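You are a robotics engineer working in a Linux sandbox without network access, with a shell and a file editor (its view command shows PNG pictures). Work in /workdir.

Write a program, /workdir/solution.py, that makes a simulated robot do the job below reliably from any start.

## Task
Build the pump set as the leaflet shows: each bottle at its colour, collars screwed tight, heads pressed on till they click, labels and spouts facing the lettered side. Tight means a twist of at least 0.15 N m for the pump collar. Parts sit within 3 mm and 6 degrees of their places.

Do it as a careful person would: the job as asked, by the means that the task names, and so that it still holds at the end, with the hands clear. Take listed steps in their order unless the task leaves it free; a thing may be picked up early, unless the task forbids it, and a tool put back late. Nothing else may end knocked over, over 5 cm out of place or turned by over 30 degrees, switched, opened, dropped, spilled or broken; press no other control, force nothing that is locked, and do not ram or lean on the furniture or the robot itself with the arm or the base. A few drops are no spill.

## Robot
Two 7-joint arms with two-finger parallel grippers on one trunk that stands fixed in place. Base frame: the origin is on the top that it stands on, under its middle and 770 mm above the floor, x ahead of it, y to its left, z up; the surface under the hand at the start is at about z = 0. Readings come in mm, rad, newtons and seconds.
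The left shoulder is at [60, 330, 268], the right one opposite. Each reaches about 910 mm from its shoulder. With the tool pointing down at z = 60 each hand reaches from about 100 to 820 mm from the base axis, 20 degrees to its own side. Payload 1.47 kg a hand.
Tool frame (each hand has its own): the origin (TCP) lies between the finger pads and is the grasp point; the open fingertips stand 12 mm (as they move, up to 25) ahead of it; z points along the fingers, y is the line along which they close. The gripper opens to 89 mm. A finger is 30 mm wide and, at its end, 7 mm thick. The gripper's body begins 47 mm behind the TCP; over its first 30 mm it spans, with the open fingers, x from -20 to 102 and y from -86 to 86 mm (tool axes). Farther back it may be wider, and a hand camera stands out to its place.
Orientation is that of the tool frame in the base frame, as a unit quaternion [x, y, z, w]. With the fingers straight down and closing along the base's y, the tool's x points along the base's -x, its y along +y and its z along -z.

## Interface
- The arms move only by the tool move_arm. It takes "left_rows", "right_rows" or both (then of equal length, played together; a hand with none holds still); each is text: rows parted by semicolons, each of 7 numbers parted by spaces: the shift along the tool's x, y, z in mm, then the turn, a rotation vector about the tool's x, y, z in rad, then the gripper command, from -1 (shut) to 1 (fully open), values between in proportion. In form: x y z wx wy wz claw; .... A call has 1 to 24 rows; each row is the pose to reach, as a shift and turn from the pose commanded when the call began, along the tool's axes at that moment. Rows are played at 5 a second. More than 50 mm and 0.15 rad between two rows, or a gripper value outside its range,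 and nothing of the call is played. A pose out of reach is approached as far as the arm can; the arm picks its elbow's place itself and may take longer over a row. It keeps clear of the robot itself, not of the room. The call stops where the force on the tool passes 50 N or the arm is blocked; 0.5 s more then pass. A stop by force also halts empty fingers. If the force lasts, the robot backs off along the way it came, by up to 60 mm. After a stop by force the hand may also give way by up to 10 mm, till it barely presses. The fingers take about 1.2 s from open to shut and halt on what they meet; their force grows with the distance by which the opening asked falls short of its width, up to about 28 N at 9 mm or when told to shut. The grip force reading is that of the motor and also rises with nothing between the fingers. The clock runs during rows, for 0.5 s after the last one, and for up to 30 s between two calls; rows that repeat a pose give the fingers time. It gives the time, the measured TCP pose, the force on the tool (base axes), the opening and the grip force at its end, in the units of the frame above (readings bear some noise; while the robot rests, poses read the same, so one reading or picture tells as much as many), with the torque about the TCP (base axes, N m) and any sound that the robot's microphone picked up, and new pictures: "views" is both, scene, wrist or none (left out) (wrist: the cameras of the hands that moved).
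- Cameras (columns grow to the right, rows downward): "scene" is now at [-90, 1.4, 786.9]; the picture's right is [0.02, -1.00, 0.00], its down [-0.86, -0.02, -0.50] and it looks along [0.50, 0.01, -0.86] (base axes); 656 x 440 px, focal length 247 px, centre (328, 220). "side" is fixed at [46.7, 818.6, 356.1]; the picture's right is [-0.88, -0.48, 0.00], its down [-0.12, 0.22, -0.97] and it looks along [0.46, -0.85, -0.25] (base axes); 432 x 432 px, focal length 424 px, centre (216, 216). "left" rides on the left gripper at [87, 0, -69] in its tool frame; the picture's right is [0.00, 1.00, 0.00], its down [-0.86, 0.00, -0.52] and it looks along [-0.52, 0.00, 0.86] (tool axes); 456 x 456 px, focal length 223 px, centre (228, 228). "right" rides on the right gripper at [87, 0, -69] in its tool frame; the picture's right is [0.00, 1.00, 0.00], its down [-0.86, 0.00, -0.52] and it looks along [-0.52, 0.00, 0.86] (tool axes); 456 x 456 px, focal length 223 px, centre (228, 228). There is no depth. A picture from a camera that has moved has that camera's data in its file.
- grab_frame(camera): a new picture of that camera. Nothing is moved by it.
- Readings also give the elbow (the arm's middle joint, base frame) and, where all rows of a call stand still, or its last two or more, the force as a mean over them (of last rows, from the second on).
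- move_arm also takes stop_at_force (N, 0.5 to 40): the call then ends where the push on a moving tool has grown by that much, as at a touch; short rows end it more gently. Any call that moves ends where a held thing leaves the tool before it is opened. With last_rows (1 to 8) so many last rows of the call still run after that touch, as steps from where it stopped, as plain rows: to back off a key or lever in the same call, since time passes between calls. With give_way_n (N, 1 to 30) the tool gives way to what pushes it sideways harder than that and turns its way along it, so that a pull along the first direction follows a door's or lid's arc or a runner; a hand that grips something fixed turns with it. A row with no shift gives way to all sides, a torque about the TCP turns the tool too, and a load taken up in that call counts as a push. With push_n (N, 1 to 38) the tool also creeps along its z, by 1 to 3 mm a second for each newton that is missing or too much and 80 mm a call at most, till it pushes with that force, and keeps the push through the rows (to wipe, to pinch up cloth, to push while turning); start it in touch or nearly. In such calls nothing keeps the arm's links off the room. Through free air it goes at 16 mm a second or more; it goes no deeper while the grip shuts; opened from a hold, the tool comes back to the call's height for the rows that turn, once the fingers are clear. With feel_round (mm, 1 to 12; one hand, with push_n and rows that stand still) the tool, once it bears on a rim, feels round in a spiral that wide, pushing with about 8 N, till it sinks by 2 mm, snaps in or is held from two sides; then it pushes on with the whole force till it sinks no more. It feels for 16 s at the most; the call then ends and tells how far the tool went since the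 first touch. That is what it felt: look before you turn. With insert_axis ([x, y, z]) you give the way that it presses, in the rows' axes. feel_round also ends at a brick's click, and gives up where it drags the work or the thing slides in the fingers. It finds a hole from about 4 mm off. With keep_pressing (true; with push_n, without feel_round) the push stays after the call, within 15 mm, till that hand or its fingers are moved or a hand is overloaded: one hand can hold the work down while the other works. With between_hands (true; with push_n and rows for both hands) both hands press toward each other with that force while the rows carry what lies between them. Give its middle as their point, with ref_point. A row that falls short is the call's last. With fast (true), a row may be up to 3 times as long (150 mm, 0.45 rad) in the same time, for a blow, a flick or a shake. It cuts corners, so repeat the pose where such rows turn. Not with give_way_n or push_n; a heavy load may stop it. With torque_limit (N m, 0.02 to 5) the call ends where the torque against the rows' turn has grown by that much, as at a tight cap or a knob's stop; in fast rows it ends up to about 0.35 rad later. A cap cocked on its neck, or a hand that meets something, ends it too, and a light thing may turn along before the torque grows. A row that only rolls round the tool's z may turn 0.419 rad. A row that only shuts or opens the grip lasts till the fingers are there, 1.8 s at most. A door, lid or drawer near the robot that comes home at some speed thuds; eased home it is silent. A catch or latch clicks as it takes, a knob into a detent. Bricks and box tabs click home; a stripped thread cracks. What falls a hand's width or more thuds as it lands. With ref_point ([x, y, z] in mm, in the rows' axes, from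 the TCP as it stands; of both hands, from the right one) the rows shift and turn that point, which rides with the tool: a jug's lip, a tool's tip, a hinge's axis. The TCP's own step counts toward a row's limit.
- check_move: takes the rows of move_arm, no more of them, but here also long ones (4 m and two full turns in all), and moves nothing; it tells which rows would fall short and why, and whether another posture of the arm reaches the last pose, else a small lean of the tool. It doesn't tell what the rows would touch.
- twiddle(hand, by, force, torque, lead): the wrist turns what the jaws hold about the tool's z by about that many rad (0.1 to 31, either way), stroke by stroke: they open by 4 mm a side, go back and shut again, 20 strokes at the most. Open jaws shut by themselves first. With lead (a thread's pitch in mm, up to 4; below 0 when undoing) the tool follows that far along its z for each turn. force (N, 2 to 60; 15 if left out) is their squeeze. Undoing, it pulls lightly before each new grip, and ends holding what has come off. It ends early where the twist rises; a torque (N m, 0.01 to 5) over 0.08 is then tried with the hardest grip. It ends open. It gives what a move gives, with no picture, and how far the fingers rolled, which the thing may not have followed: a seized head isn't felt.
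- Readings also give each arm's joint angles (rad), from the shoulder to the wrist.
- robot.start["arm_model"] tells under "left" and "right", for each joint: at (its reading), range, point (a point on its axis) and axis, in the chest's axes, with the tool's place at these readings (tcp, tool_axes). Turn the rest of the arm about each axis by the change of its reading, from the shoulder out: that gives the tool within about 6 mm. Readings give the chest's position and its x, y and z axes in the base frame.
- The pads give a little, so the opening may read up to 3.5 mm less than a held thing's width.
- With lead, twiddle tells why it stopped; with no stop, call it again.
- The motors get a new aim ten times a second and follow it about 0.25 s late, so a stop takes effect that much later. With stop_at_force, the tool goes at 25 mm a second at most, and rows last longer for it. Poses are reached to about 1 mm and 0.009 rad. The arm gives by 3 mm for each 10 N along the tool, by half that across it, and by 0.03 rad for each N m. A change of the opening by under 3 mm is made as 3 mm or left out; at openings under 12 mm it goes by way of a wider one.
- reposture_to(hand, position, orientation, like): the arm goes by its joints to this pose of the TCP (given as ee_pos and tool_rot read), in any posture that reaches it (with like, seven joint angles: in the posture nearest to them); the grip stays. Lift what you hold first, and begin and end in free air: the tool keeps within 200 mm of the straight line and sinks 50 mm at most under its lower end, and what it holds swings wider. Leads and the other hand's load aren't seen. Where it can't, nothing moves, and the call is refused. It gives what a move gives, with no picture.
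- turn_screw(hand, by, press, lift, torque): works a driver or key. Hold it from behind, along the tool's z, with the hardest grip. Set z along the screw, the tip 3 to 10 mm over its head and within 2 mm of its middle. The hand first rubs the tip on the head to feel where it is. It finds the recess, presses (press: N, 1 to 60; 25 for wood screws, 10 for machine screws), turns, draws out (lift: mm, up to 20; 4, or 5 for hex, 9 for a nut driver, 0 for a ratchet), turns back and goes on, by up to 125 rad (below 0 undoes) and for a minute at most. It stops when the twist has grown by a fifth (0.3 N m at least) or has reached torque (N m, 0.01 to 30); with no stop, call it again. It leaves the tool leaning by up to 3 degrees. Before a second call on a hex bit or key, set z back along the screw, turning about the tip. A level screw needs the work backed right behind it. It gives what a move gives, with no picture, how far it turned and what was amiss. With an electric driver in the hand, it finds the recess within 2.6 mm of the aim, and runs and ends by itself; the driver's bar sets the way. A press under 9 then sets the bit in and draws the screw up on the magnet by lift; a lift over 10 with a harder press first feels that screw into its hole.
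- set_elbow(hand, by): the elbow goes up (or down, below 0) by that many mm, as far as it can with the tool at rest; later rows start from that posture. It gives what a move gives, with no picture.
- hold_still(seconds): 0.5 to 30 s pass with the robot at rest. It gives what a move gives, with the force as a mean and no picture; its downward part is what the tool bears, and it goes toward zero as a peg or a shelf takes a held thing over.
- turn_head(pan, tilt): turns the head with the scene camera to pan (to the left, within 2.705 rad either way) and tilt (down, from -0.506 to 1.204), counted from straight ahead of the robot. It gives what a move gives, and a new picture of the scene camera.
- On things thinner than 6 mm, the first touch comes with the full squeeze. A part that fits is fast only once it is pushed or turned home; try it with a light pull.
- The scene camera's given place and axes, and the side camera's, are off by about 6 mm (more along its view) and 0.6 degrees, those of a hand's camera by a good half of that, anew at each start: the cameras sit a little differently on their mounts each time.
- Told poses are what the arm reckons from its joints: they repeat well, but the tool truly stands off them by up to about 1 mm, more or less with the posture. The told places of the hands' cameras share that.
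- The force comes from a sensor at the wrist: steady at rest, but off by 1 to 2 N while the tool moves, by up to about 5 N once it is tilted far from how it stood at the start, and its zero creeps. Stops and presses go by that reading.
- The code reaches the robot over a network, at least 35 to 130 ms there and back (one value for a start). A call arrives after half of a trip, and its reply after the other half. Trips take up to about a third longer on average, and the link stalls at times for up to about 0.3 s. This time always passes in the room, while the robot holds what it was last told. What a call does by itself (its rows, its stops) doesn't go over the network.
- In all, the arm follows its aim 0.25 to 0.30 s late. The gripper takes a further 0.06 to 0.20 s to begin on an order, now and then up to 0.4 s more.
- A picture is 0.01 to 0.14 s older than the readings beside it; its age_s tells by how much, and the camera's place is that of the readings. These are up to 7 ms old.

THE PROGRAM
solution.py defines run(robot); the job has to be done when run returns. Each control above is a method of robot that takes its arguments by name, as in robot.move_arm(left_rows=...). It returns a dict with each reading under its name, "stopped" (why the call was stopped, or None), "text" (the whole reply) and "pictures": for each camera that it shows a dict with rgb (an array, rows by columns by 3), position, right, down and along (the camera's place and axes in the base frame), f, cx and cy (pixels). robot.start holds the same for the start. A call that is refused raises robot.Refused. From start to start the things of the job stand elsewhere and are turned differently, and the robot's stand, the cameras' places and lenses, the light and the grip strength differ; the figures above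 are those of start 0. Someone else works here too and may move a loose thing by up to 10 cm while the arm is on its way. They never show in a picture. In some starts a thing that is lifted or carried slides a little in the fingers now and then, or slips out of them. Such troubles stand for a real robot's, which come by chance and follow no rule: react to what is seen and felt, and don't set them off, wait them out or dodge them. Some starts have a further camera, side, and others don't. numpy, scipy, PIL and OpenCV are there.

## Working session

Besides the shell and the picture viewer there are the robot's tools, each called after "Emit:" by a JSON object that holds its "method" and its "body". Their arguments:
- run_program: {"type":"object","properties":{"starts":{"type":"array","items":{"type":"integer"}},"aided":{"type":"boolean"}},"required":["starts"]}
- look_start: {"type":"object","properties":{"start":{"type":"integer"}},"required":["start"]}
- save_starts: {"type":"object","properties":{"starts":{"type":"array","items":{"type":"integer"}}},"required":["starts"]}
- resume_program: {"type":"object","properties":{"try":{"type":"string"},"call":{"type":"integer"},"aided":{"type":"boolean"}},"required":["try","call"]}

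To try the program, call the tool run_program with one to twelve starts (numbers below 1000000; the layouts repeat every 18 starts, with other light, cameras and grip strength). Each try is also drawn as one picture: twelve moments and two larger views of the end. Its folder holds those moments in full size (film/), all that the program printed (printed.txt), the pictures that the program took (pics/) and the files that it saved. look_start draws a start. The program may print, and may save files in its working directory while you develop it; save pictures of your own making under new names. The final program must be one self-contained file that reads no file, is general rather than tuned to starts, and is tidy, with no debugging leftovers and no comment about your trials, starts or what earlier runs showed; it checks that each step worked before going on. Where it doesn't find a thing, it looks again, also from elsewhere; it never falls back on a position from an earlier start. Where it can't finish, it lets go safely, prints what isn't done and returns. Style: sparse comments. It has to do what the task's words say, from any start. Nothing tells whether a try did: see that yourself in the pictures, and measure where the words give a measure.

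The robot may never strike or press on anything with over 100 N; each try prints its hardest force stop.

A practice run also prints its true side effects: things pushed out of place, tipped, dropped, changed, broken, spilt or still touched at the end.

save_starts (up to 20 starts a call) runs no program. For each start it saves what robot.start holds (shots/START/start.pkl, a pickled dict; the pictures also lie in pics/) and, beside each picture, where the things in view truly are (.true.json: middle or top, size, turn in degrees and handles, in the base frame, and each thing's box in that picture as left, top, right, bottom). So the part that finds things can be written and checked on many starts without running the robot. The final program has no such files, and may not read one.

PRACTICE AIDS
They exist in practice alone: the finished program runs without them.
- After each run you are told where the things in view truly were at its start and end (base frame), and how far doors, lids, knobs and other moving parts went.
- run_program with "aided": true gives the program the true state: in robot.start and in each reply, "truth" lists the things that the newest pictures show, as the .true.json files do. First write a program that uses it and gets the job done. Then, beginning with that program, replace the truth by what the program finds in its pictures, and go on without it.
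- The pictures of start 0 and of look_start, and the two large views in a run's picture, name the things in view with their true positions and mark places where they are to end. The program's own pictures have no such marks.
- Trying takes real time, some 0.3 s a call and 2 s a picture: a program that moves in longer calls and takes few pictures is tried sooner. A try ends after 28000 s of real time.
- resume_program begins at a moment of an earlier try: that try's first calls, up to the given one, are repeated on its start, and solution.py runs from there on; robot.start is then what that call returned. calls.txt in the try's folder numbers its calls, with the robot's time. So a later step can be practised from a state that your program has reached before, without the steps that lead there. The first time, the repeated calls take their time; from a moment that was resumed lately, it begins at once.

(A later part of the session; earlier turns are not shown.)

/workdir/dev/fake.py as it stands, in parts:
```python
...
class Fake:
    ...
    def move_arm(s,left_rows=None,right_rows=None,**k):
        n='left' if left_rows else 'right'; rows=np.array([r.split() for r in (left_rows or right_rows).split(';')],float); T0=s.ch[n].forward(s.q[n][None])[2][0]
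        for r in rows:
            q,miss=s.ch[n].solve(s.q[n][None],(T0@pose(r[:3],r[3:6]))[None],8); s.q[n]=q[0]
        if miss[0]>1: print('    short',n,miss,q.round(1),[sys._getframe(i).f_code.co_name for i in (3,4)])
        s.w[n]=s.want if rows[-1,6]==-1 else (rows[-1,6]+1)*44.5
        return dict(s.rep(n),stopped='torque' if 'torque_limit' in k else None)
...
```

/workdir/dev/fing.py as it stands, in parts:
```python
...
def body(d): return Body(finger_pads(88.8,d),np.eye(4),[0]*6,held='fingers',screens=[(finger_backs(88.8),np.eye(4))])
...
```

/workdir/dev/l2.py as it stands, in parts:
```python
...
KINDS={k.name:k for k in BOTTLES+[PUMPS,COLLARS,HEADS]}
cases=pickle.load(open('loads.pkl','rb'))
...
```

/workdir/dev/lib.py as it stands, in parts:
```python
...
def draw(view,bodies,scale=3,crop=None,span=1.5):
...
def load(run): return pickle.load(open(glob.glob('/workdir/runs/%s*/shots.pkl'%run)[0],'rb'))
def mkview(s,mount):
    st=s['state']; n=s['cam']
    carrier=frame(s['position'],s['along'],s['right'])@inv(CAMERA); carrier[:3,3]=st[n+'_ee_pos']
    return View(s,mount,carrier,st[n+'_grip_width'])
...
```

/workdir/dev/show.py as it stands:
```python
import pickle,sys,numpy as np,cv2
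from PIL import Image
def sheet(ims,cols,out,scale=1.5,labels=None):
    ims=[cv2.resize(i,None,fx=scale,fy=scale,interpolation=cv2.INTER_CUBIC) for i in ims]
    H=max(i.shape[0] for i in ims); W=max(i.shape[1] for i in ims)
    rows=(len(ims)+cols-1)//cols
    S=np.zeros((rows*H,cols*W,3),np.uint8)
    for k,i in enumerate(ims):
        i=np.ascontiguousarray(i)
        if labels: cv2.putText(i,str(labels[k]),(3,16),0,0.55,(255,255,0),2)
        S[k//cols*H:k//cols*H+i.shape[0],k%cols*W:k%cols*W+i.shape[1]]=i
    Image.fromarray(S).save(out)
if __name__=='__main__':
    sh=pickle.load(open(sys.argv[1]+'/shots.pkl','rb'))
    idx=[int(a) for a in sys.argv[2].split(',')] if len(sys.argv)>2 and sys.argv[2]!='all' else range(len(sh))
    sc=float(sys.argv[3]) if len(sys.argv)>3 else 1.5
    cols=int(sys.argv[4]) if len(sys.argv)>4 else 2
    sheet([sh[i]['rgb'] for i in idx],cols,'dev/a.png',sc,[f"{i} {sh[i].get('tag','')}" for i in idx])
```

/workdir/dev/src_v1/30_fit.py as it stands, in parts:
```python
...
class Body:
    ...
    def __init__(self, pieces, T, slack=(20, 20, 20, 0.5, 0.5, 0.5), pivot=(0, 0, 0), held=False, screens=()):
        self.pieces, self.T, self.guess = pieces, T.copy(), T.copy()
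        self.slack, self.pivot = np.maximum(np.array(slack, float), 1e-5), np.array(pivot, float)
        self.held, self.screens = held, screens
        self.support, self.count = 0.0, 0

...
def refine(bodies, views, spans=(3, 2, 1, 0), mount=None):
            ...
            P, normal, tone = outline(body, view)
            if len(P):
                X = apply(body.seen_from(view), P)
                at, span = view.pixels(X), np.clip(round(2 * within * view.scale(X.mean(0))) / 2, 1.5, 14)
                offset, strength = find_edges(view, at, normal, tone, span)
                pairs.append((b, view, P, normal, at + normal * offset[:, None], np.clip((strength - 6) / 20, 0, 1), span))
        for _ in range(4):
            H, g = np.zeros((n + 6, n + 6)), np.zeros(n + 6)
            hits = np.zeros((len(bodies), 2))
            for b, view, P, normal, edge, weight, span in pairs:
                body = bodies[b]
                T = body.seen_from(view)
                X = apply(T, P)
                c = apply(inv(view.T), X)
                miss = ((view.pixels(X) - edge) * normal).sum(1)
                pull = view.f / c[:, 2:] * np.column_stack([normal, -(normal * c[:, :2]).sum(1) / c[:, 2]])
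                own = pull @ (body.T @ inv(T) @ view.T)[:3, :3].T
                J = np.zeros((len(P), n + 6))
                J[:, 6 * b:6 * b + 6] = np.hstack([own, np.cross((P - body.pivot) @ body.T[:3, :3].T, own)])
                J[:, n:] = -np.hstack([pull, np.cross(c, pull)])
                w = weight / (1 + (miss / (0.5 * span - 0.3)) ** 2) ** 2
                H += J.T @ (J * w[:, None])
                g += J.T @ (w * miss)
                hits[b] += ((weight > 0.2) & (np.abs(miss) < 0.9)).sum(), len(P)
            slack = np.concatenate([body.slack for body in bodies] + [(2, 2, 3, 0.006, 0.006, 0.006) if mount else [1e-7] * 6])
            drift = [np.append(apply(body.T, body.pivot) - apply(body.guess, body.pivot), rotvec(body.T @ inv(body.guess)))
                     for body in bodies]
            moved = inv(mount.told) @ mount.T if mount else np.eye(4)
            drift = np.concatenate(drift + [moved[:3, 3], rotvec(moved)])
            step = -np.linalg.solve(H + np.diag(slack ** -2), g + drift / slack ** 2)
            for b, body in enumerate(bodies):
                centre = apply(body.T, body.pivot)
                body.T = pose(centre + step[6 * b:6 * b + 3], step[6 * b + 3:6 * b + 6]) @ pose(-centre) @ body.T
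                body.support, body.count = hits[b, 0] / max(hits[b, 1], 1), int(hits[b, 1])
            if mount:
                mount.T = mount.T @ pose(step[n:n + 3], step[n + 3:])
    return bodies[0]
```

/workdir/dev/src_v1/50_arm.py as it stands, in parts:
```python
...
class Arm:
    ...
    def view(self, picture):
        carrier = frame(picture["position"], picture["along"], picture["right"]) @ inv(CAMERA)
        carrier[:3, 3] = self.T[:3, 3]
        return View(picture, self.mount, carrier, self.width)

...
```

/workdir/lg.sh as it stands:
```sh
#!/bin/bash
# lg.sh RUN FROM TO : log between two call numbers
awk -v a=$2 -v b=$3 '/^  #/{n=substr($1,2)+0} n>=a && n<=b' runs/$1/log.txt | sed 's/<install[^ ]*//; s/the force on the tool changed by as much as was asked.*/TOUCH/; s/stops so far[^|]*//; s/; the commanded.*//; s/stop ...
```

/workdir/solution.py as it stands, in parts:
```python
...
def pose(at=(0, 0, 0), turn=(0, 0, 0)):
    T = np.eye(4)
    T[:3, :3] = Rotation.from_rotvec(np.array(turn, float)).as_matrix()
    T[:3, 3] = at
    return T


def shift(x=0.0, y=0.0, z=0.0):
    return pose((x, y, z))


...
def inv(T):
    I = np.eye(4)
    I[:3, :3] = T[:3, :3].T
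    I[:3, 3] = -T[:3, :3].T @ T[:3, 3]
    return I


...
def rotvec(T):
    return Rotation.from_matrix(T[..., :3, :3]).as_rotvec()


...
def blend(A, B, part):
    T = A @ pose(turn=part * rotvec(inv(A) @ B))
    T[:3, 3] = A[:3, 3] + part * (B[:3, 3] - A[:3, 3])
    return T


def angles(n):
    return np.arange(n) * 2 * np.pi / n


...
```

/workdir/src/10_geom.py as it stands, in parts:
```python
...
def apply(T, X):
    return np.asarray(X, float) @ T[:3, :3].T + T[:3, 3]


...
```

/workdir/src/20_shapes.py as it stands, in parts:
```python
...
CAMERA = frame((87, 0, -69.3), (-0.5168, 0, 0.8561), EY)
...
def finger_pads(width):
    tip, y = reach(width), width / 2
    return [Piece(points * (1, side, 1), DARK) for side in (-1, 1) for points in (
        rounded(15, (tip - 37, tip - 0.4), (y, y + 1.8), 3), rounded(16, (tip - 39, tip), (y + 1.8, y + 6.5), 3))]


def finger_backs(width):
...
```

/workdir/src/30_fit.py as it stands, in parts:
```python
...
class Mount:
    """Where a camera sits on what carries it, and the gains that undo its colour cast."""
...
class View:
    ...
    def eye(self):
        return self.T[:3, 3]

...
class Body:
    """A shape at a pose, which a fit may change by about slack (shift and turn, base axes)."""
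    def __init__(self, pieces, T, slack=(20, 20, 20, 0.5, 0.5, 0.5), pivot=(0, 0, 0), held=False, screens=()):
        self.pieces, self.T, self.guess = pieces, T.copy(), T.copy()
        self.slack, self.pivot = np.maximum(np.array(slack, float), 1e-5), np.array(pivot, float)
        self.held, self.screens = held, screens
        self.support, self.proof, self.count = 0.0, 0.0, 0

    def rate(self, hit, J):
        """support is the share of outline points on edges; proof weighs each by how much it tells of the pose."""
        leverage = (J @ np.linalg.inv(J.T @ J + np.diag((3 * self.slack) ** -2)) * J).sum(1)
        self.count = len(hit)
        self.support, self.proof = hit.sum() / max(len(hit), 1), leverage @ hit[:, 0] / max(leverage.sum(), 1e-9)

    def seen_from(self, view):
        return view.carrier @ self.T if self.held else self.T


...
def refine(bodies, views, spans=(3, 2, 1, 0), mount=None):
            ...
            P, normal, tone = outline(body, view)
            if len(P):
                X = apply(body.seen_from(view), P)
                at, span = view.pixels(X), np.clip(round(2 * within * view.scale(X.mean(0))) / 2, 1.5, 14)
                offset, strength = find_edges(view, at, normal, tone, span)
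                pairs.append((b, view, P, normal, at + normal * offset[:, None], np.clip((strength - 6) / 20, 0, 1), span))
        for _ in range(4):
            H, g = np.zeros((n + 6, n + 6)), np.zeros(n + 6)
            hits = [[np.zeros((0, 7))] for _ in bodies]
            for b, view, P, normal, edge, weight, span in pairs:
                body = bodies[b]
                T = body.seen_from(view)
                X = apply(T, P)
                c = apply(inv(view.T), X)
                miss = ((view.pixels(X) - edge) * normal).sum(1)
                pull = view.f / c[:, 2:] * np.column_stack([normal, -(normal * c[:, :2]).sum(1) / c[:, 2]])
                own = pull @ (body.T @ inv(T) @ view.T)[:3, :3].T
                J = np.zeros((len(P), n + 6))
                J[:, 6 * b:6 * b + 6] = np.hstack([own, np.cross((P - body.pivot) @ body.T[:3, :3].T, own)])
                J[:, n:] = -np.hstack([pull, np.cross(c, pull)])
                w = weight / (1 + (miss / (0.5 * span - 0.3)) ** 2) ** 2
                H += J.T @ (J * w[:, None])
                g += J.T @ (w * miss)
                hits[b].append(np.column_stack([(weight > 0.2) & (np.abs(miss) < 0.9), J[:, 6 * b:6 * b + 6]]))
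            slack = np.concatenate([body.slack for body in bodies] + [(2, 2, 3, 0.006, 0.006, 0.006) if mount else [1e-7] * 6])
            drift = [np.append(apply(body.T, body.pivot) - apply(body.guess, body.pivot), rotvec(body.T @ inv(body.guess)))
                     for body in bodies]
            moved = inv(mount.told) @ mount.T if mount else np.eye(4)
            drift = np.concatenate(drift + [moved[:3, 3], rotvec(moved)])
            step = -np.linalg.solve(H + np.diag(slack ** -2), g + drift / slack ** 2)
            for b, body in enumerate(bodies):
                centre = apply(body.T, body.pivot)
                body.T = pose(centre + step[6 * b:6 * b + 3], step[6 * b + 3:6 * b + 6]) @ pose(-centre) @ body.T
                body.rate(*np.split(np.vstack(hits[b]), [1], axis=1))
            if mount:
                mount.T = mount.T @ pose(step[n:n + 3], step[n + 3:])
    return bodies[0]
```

```bash
cd /workdir; python3 - <<'EOF'
s=open('src/30_fit.py').read()
a=s.index("    def rate(self, hit, J):"); b=s.index("    def seen_from(self, view):")
s=s[:a]+s[b:]
s=s.replace("self.support, self.proof, self.count = 0.0, 0.0, 0","self.support, self.count = 0.0, 0")
s=s.replace("hits = [[np.zeros((0, 7))] for _ in bodies]","hits = np.zeros((len(bodies), 2))")
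s=s.replace("hits[b].append(np.column_stack([(weight > 0.2) & (np.abs(miss) < 0.9), J[:, 6 * b:6 * b + 6]]))","hits[b] += ((weight > 0.2) & (np.abs(miss) < 0.9)).sum(), len(P)")
s=s.replace("body.rate(*np.split(np.vstack(hits[b]), [1], axis=1))","body.support, body.count = hits[b, 0] / max(hits[b, 1], 1), int(hits[b, 1])")
open('src/30_fit.py','w').write(s)
EOF
cd dev; cat > l3.py <<'EOF'
exec(open('l2.py').read().split('def report')[0])
ims=[];lab=[]
for o in out:
    f=o['f']; k=(f[:,0]-.01*f[:,3]).argmax()
    if f[k,4]>(4 if o['kind']=='pump' else 2.5):
        c=cases[o['i']]; kind=KINDS[c['kind']]; g=kind.grasps[c['grasp']]; kb=f[:,4].argmin()
        print(len(ims),c['run'],c['call'],c['kind'],g.use[:9],'mode',o['mode'],'pick',f[k].round(2),'closest',f[kb].round(2),'centre err ref/pick',(apply(o['ref'],c['mid'])-c['true']).round(1),(apply(o['fits'][k][0],c['mid'])-c['true']).round(1))
        if o['mode']==0:
            m=Mount(CAMERA); m.T=c['mount']; view=mkview(c['shot'],m); w=view.width; sc=[(finger_pads(w)+finger_backs(w),np.eye(4))]
            for T in (o['fits'][k][0],o['fits'][0][0]): ims.append(draw(view,[Body(kind.pieces,T,held=True,screens=sc)],1.5,220))
sheet(ims,5,'/workdir/pics/p1.png',1)
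EOF
python3 l3.py
```

```text
0 017_start1 403 head to pass i mode 1 pick [ 1.    1.   64.    5.51  2.6   3.34] closest [ 0.64  0.5  64.    5.24  0.2   4.61] centre err ref/pick [-0.9 -0.2  0.6] [ 0.9 -0.4 -1.2]
0 019_start0 129 orange bottle to pass i mode 0 pick [  0.8    0.78 129.     4.07   3.71   4.07] closest [  0.6    0.55 133.     2.02   1.95   2.02] centre err ref/pick [-1.   0.4  1.4] [ 0.7  0.  -1.9]
2 019_start0 129 orange bottle to pass i mode 1 pick [  0.79   0.77 129.     6.96   3.84   4.2 ] closest [  0.37   0.41 114.    21.03   2.68  19.1 ] centre err ref/pick [-1.   0.4  1.4] [ 0.7  0.  -1.9]
2 019_start0 183 pump to put it mode 1 pick [ 0.46  0.48 79.    7.77  5.05  7.15] closest [ 0.31  0.28 87.   12.38  0.99 13.29] centre err ref/pick [ 0.   0.7 -0.4] [-5.4  0.8  3.8]
2 019_start13 143 pump to put it mode 0 pick [ 0.84  0.87 81.    6.29  5.1   6.29] closest [ 0.65  0.58 81.    9.    0.89  9.  ] centre err ref/pick [ 0.2  0.2 -1.5] [-0.4  0.1  0.1]
4 019_start13 143 pump to put it mode 1 pick [ 0.83  0.87 81.   21.21  5.01  7.14] closest [ 0.62  0.53 79.   17.34  0.99  3.99] centre err ref/pick [ 0.2  0.2 -1.5] [-0.9  0.1  0.6]
4 019_start4 338 head to put it mode 1 pick [ 0.64  0.63 83.    5.46  4.84  6.99] closest [ 0.58  0.63 79.    4.    0.03  4.12] centre err ref/pick [ 0.   0.1 -0.4] [ 3.8  0.1 -4.1]
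4 019_start9 120 orange bottle to pass i mode 1 pick [  0.9    0.85 163.     5.09   3.64   4.04] closest [  0.61   0.6  150.     5.09   0.19   7.1 ] centre err ref/pick [ 1.4  0.1 -0.5] [-0.2 -0.3 -1.2]
4 019_start9 367 head to pass i mode 0 pick [ 0.81  0.67 26.    5.48  3.75  5.48] closest [ 0.72  0.63 29.    0.17  0.03  0.17] centre err ref/pick [-0.8 -0.6 -0.4] [-4.6 -0.6  1.9]
6 019_start0 125 orange bottle to pass i mode 0 pick [  0.84   0.83 182.     9.32   4.93   9.32] closest [  0.58   0.52 133.     1.93   1.86   1.93] centre err ref/pick [-0.4  0.5  1.5] [-0.1  1.   3.6]
8 019_start0 125 orange bottle to pass i mode 1 pick [  0.78   0.76 129.     9.58   3.83   4.21] closest [  0.57   0.46 129.     5.46   0.14   7.95] centre err ref/pick [-0.4  0.5  1.5] [ 1.3 -0.  -2.3]
8 019_start0 181 pump to put it mode 1 pick [ 0.51  0.48 73.    7.41  6.54  8.96] closest [ 0.44  0.53 79.   14.09  0.65  3.28] centre err ref/pick [ 0.5  0.2 -0.5] [ 1.5  0.4 -3.4]
8 019_start13 141 pump to put it mode 0 pick [ 0.83  0.87 83.    6.91  4.71  6.91] closest [ 0.57  0.39 79.    0.58  0.48  0.58] centre err ref/pick [ 0.3 -0.2 -1. ] [-0.8 -0.3  0.8]
10 019_start13 141 pump to put it mode 1 pick [ 0.84  0.88 82.   13.8   4.83  6.08] closest [ 0.58  0.53 77.   10.18  0.61  4.4 ] centre err ref/pick [ 0.3 -0.2 -1. ] [-0.4 -0.3  0.3]
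10 019_start13 259 pump to put it mode 1 pick [ 0.87  0.79 82.    9.51  4.61  7.74] closest [ 0.67  0.58 78.   12.96  0.54  5.9 ] centre err ref/pick [-1.5 -0.4  0.3] [ 2.9 -0.6 -5.9]
10 019_start17 100 teal bottle to put it mode 1 pick [  0.67   0.7  224.     8.98   8.23   8.25] closest [  0.75   0.75 256.    16.25   0.1    0.1 ] centre err ref/pick [ 1.2 -0.3 -0.6] [ 5.4  0.6 -2. ]
```

View /workdir/pics/p1.png

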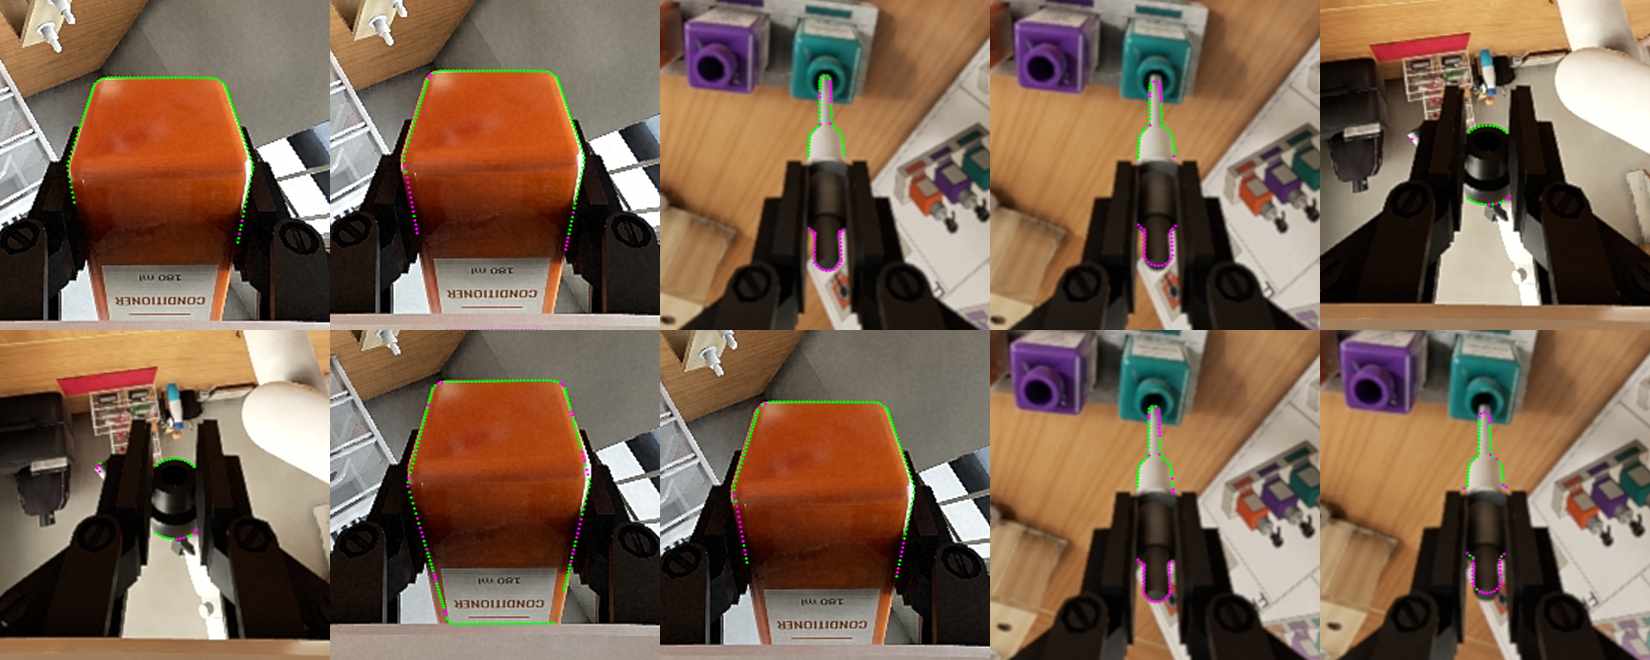

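```bash
cd /workdir; for f in runs/01[79]_*/log.txt; do echo $f $(grep -c "feel<insert" $f) $(grep "feel<insert" $f | sed 's/.*p\[[^,]*,[^,]*, \([0-9.]*\)\] w\([0-9.]*\).*since the first touch: \(\[[^]]*\]\).*/z\1 w\2 \3;/' | head -8); done
cat > dev/x_hop.py <<'EOF'

def run(robot):
    st = dict(robot.start); name = 'right'
    def T(): return pose(st[name + "_ee_pos"], Rotation.from_quat(st[name + "_tool_rot"]).as_rotvec())
    aim = [T()]; T0 = T()
    def go(G, n, **k):
        rows = [inv(aim[0]) @ blend(aim[0], G, (i + 1) / n) for i in range(n)]
        r = robot.move_arm(right_rows=";".join(" ".join("%.4f" % v for v in (*row[:3, 3], *rotvec(row), -1)) for row in rows), **k)
        st.update(r); aim[0] = T() if r['stopped'] or 'push_n' in k else G
        return r
    def at(dx, dy, z): return shift(dx, dy, z - T0[2, 3]) @ T0
    go(at(0, 0, 158), 8)
    np.set_printoptions(suppress=True)
    for dx, dy in [(0, 0)] + [(r * np.cos(a), r * np.sin(a)) for r in (0.8, 1.6) for a in angles(8)] + [(0, 0)]:
        go(at(dx, dy, 158), 2)
        F0, M0 = np.array(st['right_wrist_force']), np.array(st['right_moment'])
        r = go(at(dx, dy, 150), 3, stop_at_force=3)
        line = 'd %4.1f %4.1f -> %s' % (dx, dy, (T()[:3, 3] - T0[:3, 3] * (1, 1, 0)).round(1))
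        if r['stopped']:
            F1, M1 = np.array(st['right_wrist_force']) - F0, np.array(st['right_moment']) - M0
            go(aim[0], 8, push_n=4)
            F, M = np.array(st['right_wrist_force']) - F0, np.array(st['right_moment']) - M0
            line += ' F1 %s M1 %s | %s F %s M %s contact %s' % (F1.round(1), (M1 * 1000).round(), (T()[:3, 3] - T0[:3, 3] * (1, 1, 0)).round(1), F.round(1), (M * 1000).round(), (np.array([-M[1], M[0]]) * 1000 / F[2]).round(1))
        print(line)
        go(shift(z=158 - T()[2, 3]) @ aim[0], 2)
    print(r['text'])
EOF
cat src/*.py dev/x_hop.py > solution.py
```

```text
runs/017_start0/log.txt 0
runs/017_start1/log.txt 0
runs/017_start5/log.txt 0
runs/019_start0/log.txt 4 z189.3 w14.4 [0.0, -0.5, -0.4]; z153.6 w32.8 [0.7, 1.1, -0.3]; z145.6 w32.8 [1.4, -1.3, -8.1]; z145.2 w32.8 [-1.3, 1.3, -8.6];
runs/019_start13/log.txt 7 #191 [286.8] r move feel<insert<install p[190.9, 178.9, 269.1] w14.5 F[0, 0, 0] {'push_n': 8, 'feel_round': 3.5} right hand out of reach, approached as far as the arm can: row 1, 2, 3, 4, 5, 6 (row 1: the arm would meet the robot's body; short by 0.0 mm and 0.0 rad) | stops so far: 1 | stopped in row 6 (left hand): the arm was blocked (arm near the other arm); the commanded pose is now the measured one #204 [314.8] r move feel<insert<install p[190.2, 183.2, 234.1] w14.5 F[0, 0, 0] {'push_n': 8, 'feel_round': 3.5} right hand out of reach, approached as far as the arm can: row 1, 2, 3, 4, 5, 6 (row 1: the arm would meet the robot's body; short by 0.0 mm and 0.0 rad) | stops so far: 1 #221 [344.9] r move feel<insert<install p[194.2, 175.9, 312.2] w14.5 F[0, 0, 0] {'push_n': 8, 'feel_round': 3.5} right hand out of reach, approached as far as the arm can: row 1, 2, 3, 4, 5, 6 (row 1: the arm would meet the robot's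 body; short by 0.0 mm and 0.0 rad) | stops so far: 1 #235 [366.5] r move feel<insert<install p[193.4, 178.4, 304.6] w14.5 F[0, 0, 0] {'push_n': 8, 'feel_round': 3.5} right hand out of reach, approached as far as the arm can: row 1, 2, 3, 4, 5, 6 (row 1: the arm would meet the robot's body; short by 0.0 mm and 0.0 rad) | stops so far: 1 #249 [387.7] r move feel<insert<install p[193.1, 177.7, 312.7] w14.5 F[0, 0, 0] {'push_n': 8, 'feel_round': 3.5} right hand out of reach, approached as far as the arm can: row 1, 2, 3, 4, 5, 6 (row 1: the arm would meet the robot's body; short by 0.0 mm and 0.0 rad) | stops so far: 1 #263 [409.1] r move feel<insert<install p[193.6, 179.2, 303.8] w14.5 F[0, 0, 0] {'push_n': 8, 'feel_round': 3.5} right hand out of reach, approached as far as the arm can: row 1, 2, 3, 4, 5, 6 (row 1: the arm would meet the robot's body; short by 0.0 mm and 0.0 rad) | stops so far: 1 #277 [430.5] r move feel<insert<install p[193.0, 178.1, 312.9] w14.5 F[0, 0, 0] {'push_n': 8, 'feel_round': 3.5} right hand out of reach, approached as far as the arm can: row 1, 2, 3, 4, 5, 6 (row 1: the arm would meet the robot's body; short by 0.0 mm and 0.0 rad) | stops so far: 1
runs/019_start17/log.txt 0
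runs/019_start2/log.txt 4 z143.7 w32.8 [-1.5, 0.4, -13.3]; z153.0 w33.5 [0.0, -0.7, -0.9]; z156.4 w33.1 [2.4, 1.4, -1.6]; z144.8 w33.5 [-3.5, -2.4, -8.1];
runs/019_start4/log.txt 2 z146.4 w32.8 [-1.2, -0.5, -6.2]; z142.4 w34.0 [0.0, 0.0, -4.7];
runs/019_start9/log.txt 1 z202.6 w24.3 [1.0, -1.2, 0.0];
```

Emit:
{"method": "resume_program", "body": {"try": "019_start2", "call": 305, "aided": true}}

```text
start 2: the program ran to its end; ended at 609 s after 68 calls; force stops 0; side effects: pump collar is still touched; picture: runs/021_start2/film.png
truly, at the start (base frame, mm): pump caddy middle [275.0, 108.0, 20.0], turned -131.0 degrees; teal pump bottle middle [305.0, 380.0, 64.0], turned -90.0 degrees; dip tube pump middle [405.0, -138.0, 81.0], turned -90.0 degrees; purple pump bottle middle [433.0, 383.0, 64.0], turned -89.0 degrees; dip tube pump middle [405.0, -200.0, 81.0], turned -90.0 degrees; orange pump bottle middle [183.0, 388.0, 64.0], turned -94.0 degrees; dip tube pump middle [405.0, -262.0, 81.0], turned -90.0 degrees; pump collar middle [290.0, -88.0, 16.0], turned 45.0 degrees; pump head middle [134.0, -119.0, 11.0], turned -19.0 degrees; pump collar middle [296.0, -244.0, 18.0], turned -123.0 degrees; pump head middle [231.0, -200.0, 19.0], turned -90.0 degrees; pump collar middle [287.0, -313.0, 16.0], turned -144.0 degrees; pump head middle [197.0, -259.0, 19.0], turned 150.0 degrees; pump parts rack middle [315.0, -200.0, 56.0], turned -90.0 degrees; leaflet middle [590.0, 69.0, 133.0], turned -80.0 degrees; hair roller middle [300.0, -554.0, 133.0], turned 180.0 degrees
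truly, at the end (base frame, mm): pump caddy middle [275.0, 108.0, 20.0], turned -131.0 degrees; teal pump bottle middle [323.0, 164.0, 68.0], turned -131.0 degrees; dip tube pump middle [324.0, 163.0, 93.0], turned -74.0 degrees; purple pump bottle middle [276.0, 108.0, 68.0], turned -131.0 degrees; dip tube pump middle [276.0, 107.0, 93.0], turned -18.0 degrees; orange pump bottle middle [228.0, 52.0, 68.0], turned -131.0 degrees; dip tube pump middle [228.0, 52.0, 93.0], turned -71.0 degrees; pump collar middle [276.0, 107.0, 136.0], turned 73.0 degrees; pump head middle [134.0, -119.0, 11.0], turned -19.0 degrees; pump collar middle [323.0, 164.0, 120.0], turned -103.0 degrees; pump head middle [231.0, -200.0, 19.0], turned -90.0 degrees; pump collar middle [286.0, -313.0, 16.0], turned -144.0 degrees; pump head middle [197.0, -259.0, 19.0], turned 150.0 degrees; bottle board middle [305.0, 380.0, 4.0], turned -90.0 degrees; leaflet middle [590.0, 69.0, 133.0], turned -80.0 degrees; pump parts rack middle [315.0, -200.0, 56.0], turned -90.0 degrees
truly, parts that move: sand satin eyeshadow palette lid turns from 0 (shut) to 115 (open) degrees: -0 at the start, -0 to -0 on the way, -0 at the end
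 146.6]
d -0.8  0.0 -> [ -1.   -0.2 147.1]
d -0.6 -0.6 -> [ -0.7  -0.8 147.3]
d -0.0 -0.8 -> [ -0.9  -0.8 147. ]
d  0.6 -0.6 -> [ -0.4  -0.3 147.2]
d  1.6  0.0 -> [  1.5  -0.2 153.5] F1 [ 0.5 -0.2  0.9] M1 [ 30.  90. -10.] | [  1.1   0.5 153.6] F [ 0.7 -1.1  4. ] M [-40.  90.  10.] contact [-22.5 -10. ]
d  1.1  1.1 -> [  1.3   0.9 153.5] F1 [0.4 0.4 0.8] M1 [-40.  40.   0.] | [  1.5   1.4 153.5] F [-0.8 -1.2  6.4] M [-160.   80.    0.] contact [-12.5 -25. ]
d  0.0  1.6 -> [ -0.4   1.1 152.9] F1 [ 0.1  0.1 -0.4] M1 [-10.  10. -10.] | [ -0.6  -0.1 148.9] F [ 0.  -0.5 -0.4] M [100.   0.   0.] contact [   0. -250.]
d -1.1  1.1 -> [ -0.8   1.4 153.2] F1 [0.  0.4 1.2] M1 [-70. -20.   0.] | [ -0.3   2.4 153.2] F [-0.8 -0.9  4.4] M [-100.    0.  -10.] contact [ -0.  -22.7]
d -1.6  0.0 -> [ -1.7   0.2 153.7] F1 [0.3 0.1 0.2] M1 [10. 30.  0.] | [ -1.9   0.3 153.5] F [ 0.4 -0.5  4.2] M [ 60. -20. -10.] contact [ 4.8 14.3]
d -1.1 -1.1 -> [ -1.1  -0.9 154.1] F1 [0.2 0.3 0.5] M1 [-50.  20.  10.] | [ -1.1  -0.7 154. ] F [-0.2 -1.1  4.8] M [100.  10.  10.] contact [-2.1 20.8]
d -0.0 -1.6 -> [ -0.3  -2.2 154.2] F1 [ 0.1 -0.4  0. ] M1 [70. 10.  0.] | [ -0.1  -2.  154. ] F [ 0.6 -0.3  3.2] M [90. 30.  0.] contact [-9.4 28.1]
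d  1.1 -1.1 -> [  1.2  -0.8 154.2] F1 [ 0.7 -0.3  1.1] M1 [ 0. 90.  0.] | [  1.5  -1.1 154.1] F [-0.5 -0.4  3.7] M [50. 40. 10.] contact [-10.8  13.5]
d  0.0  0.0 -> [ -0.4  -0.4 154.1] F1 [-0.1 -0.3  0.6] M1 [ 10.   0. -10.] | [ -0.4   0.4 153.8] F [-0.1 -0.8  4.4] M [70. 10.  0.] contact [-2.3 15.9]
t: 605.4
left_ee_pos: [190.0, 490.0, 365.0]
left_tool_rot: [0.867, 0.499, 0.0, -0.001]
left_wrist_force: [0.7, 0.6, 0.7]
left_moment: [-0.08, 0.09, 0.0]
left_grip_width: 88.9
left_gripper_force: 0.2
left_joint angles: [-0.86, -0.911, -0.014, 2.347, -0.012, 1.703, 0.175]
left_elbow: [-71.0, 179.1, 489.2]
right_ee_pos: [276.0, 107.1, 154.1]
right_tool_rot: [0.816, -0.579, -0.003, 0.003]
right_wrist_force: [-0.6, -0.4, 0.1]
right_moment: [0.02, -0.07, -0.01]
right_grip_width: 33.5
right_gripper_force: 28.2
right_joint angles: [0.869, 0.15, 0.25, 2.086, -0.038, 0.913, 2.374]
right_elbow: [111.0, -250.1, 550.0]
right joints allow a turn about the tool's z of: [0.698, -6.109]
chest position: [0.0, -0.2, 267.8]
chest axes: [[1.0, 0.0, 0.0], [0.0, 1.0, 0.0], [0.0, 0.0, 1.0]]
head pan, tilt: [0.061, 1.107]
stopped in row 2 (right hand): the force on the tool changed by as much as was asked; the commanded pose now lies on the row's line, as far along as the tool got
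```

```bash
cd /workdir; head -6 runs/021_start2/printed.txt; grep -h "mv insert\|move insert" runs/01[79]_*/log.txt | grep "stop_at_force': 4" | sed 's/.*p\[[^,]*,[^,]*, \([0-9.]*\)\] w\([0-9.]*\) \(F\[[^]]*\]\).*/\1 \2/' | awk '$2>30 && $2<36{printf "%s ",$1}'
```

```text
d  0.0  0.0 -> [  0.4   0.4 153.9] F1 [-0.4 -0.4  0.8] M1 [ 10. -30.   0.] | [  0.7   0.5 153.8] F [-0.8 -0.3  3.8] M [-20.   0.   0.] contact [-0.  -5.3]
d  0.8  0.0 -> [  0.8  -0.7 153.4] F1 [ 0.4 -0.1  0.9] M1 [-40.  60.   0.] | [  0.9  -0.3 153.4] F [ 0.  -0.5  3.7] M [-30.  70.  10.] contact [-18.9  -8.1]
d  0.6  0.6 -> [ -0.2   0.8 153.7] F1 [-0.3 -0.3  0.8] M1 [ 20. -20.  10.] | [  0.1   1.1 153.7] F [-1.  -1.5  6.1] M [-100.   50.    0.] contact [ -8.2 -16.4]
d  0.0  0.8 -> [  0.2   0.1 153.6] F1 [ 0.1 -0.1  0.9] M1 [-10.  20.   0.] | [  0.4   0.4 153.5] F [-0.7 -0.5  3.8] M [10. 40.  0.] contact [-10.5   2.6]
d -0.6  0.6 -> [ -1.    0.  146.6]
d -0.8  0.0 -> [ -1.   -0.2 147.1]
143.4 153.9 153.7 153.8 157.2 153.5 157.7 145.3 153.1 153.4 153.8 146.3 145.7 150.1 145.5 
```

```bash
cd /workdir; ./lg.sh 019_start17 14 50 230 | grep -v shot | cut -c1-230; python3 - <<'EOF'
import json,glob
for k in range(18):
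    fs=glob.glob('/workdir/shots/%d/pics/*scene.true.json'%k)+glob.glob('/workdir/shots/%d/*scene.true.json'%k)
    if k==0 and fs: d=json.load(open(fs[0])); print(fs[0],str(d)[:600])
EOF
```

```text
  #15 [23.2] l repo swing<travel<park<go<peek<survey p[189.9, 489.8, 365.3] w88.8 F[0, 0, 0]  
  #16 [25.7] r repo swing<travel<go<peek<survey p[319.7, -339.8, 329.8] w88.8 F[0, 0, 0]  
  #17 [26.5] r mv peek<survey p[319.6, -340.1, 330.0] w88.8 F[0, 0, 0]  
  #19 [29.2] r repo swing<travel<go<peek<survey p[440.2, -279.8, 329.6] w88.8 F[0, 0, 0]  
  #20 [29.9] r mv peek<survey p[439.9, -280.0, 329.6] w88.8 F[0, 0, 0]  
  #22 [32.8] r repo swing<travel<go<peek<survey p[260.1, -119.4, 329.7] w88.8 F[0, 0, 0]  
  #23 [33.6] r mv peek<survey p[259.9, -119.9, 330.0] w88.8 F[0, 0, 0]  
  #25 [36.8] r repo swing<travel<go<peek<survey p[380.0, -20.1, 330.3] w88.8 F[0, 0, 0]  
  #26 [37.6] r mv peek<survey p[379.8, -20.2, 330.3] w88.8 F[0, 0, 0]  
  #28 [41.1] r repo swing<travel<park<go<peek<calibrat p[189.5, -489.8, 364.9] w88.8 F[0, 1, 0]  
  #29 [44.5] l repo swing<travel<go<peek<calibrate<sur p[288.3, 139.8, 225.7] w88.8 F[0, 0, 0]  
  #30 [45.5] l mv peek<calibrate<survey p[288.1, 140.9, 149.7] w88.8 F[0, 0, 0]  
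  #32 [46.6] l mv travel<go<peek<calibrate<survey p[287.7, 140.6, 225.9] w88.8 F[0, 0, 0]  
  #33 [49.7] l repo swing<travel<go<peek<calibrate<sur p[288.3, 140.3, 225.8] w88.8 F[0, 0, 0]  
  #34 [50.7] l mv peek<calibrate<survey p[287.8, 140.4, 149.7] w88.8 F[0, 0, 0]  
  #36 [51.8] l mv travel<go<peek<calibrate<survey p[287.9, 140.5, 226.1] w88.8 F[0, 0, 0]  
  #37 [54.9] l repo swing<travel<go<peek<calibrate<sur p[288.0, 140.6, 226.2] w88.8 F[0, 0, 0]  
  #38 [55.9] l mv peek<calibrate<survey p[287.4, 140.4, 149.9] w88.8 F[0, 0, 0]  
  #40 [57.2] l mv travel<park<go<peek<calibrate<surv p[287.0, 140.3, 226.5] w88.8 F[0, 0, 0]  
  #41 [60.1] l repo swing<travel<park<go<peek<calibrat p[189.6, 490.3, 364.6] w88.8 F[0, 0, 0]  
  #42 [61.2] r repo swing<swing<travel<go<peek<calibra p[207.3, -484.3, 364.0] w88.8 F[0, 0, -1]  | stopped (right hand): the force on the tool passed its limit at 53 N 
  #43 [62.3] r repo swing<swing<travel<go<peek<calibra p[190.2, -490.0, 365.3] w88.8 F[0, 1, 0]  
!! Setback ('the right arm met something on its way',) swing<swing<travel<go<peek<calibrate<survey
  #44 [63.4] r repo swing<swing<travel<go<peek<calibra p[199.6, -487.4, 365.7] w88.8 F[0, 0, 0]  | stopped (right hand): the force on the tool passed its limit at 50 N 
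  #45 [64.2] r repo swing<swing<travel<go<peek<calibra p[189.8, -490.3, 365.6] w88.8 F[0, 0, 0]  
!! Setback ('the right arm met something on its way',) swing<swing<travel<go<peek<calibrate<survey
  #46 [65.4] r repo swing<swing<travel<go<peek<calibra p[196.0, -489.3, 365.9] w88.8 F[0, 0, 0]  | stopped (right hand): the force on the tool passed its limit at 60 N 
  #47 [66.3] r repo swing<swing<travel<go<peek<calibra p[189.8, -490.8, 365.7] w88.8 F[0, 0, 0]  
!! Setback ('the right arm met something on its way',) swing<swing<travel<go<peek<calibrate<survey
!! Surprise ("the caddy isn't where it was seen",) calibrate<survey
  #48 [69.5] l repo swing<travel<go<peek<survey p[381.4, 127.3, 329.9] w88.8 F[0, 0, 0]  
  #49 [71.1] l mv peek<survey p[380.3, 125.7, 329.8] w88.8 F[0, 0, 0]  
/workdir/shots/0/pics/000_scene.true.json {'time_s': 0.0, 'things': [{'name': 'pump caddy', 'centre': [366.0, 63.0, 20.0], 'size': [230.0, 80.0, 40.0], 'yaw': 28.0, 'tilt': 0, 'foot_top_z': [0.0, 40.0], 'box': [289, 191, 336, 253]}, {'name': 'teal pump bottle', 'centre': [343.0, 367.0, 64.0], 'size': [48.0, 48.0, 112.0], 'yaw': 156.0, 'tilt': 0, 'foot_top_z': [8.0, 120.0], 'box': [208, 205, 236, 233]}, {'name': 'dip tube pump', 'centre': [455.0, -138.0, 81.0], 'size': [24.0, 24.0, 134.0], 'yaw': -90.0, 'tilt': 0, 'foot_top_z': [14.0, 148.0], 'box': [365, 178, 373, 202]}, {'name': 'purple pump bottle', 'centre': [402.0, 281.0, 64.0], '
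```

Emit:
{"method": "look_start", "body": {"start": 17}}

```text
t: 0.0
left_ee_pos: [429.1, 173.4, 296.5]
left_tool_rot: [0.0, 1.0, 0.0, 0.0]
left_wrist_force: [0.0, 0.0, 0.0]
left_moment: [0.0, 0.0, 0.0]
left_grip_width: 88.8
left_gripper_force: 0.0
left_joint angles: [0.688, -0.272, -0.253, 2.115, -0.07, 1.29, -2.677]
left_elbow: [45.0, 359.1, 563.9]
right_ee_pos: [354.1, -167.5, 338.0]
right_tool_rot: [0.0, 1.0, 0.0, 0.0]
right_wrist_force: [0.0, 0.0, 0.0]
right_moment: [0.0, 0.0, 0.0]
right_grip_width: 88.8
right_gripper_force: 0.0
right_joint angles: [1.091, -0.548, -0.435, 2.176, -0.223, 1.473, -2.407]
right_elbow: [28.0, -438.8, 542.9]
chest position: [0.0, -0.1, 268.0]
chest axes: [[1.0, 0.0, 0.0], [0.0, 1.0, 0.0], [0.0, 0.0, 1.0]]
head pan, tilt: [0.237, 1.044]
pictures: runs/022_start17/pics/000_scene.png, runs/022_start17/pics/000_right.png, runs/022_start17/pics/000_left.png, runs/022_start17/pics/000_side.png
```

```bash
cd /workdir/dev; python3 - <<'EOF'
from lib import *
S=load('019_start17')
P='/workdir/runs/022_start17/pics/'
ims=[cv2.imread(P+'000_side.png')[...,::-1],cv2.imread(P+'000_scene.png')[:,330:,::-1],S[4]['rgb']]
sheet(ims,3,'/workdir/pics/p1.png',1.25)
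print(S[4]['state']['right_ee_pos'],S[4]['position'])
EOF
```

```text
[319.6, -340.1, 330.0] [ 303.9 -424.4  400.1]
```

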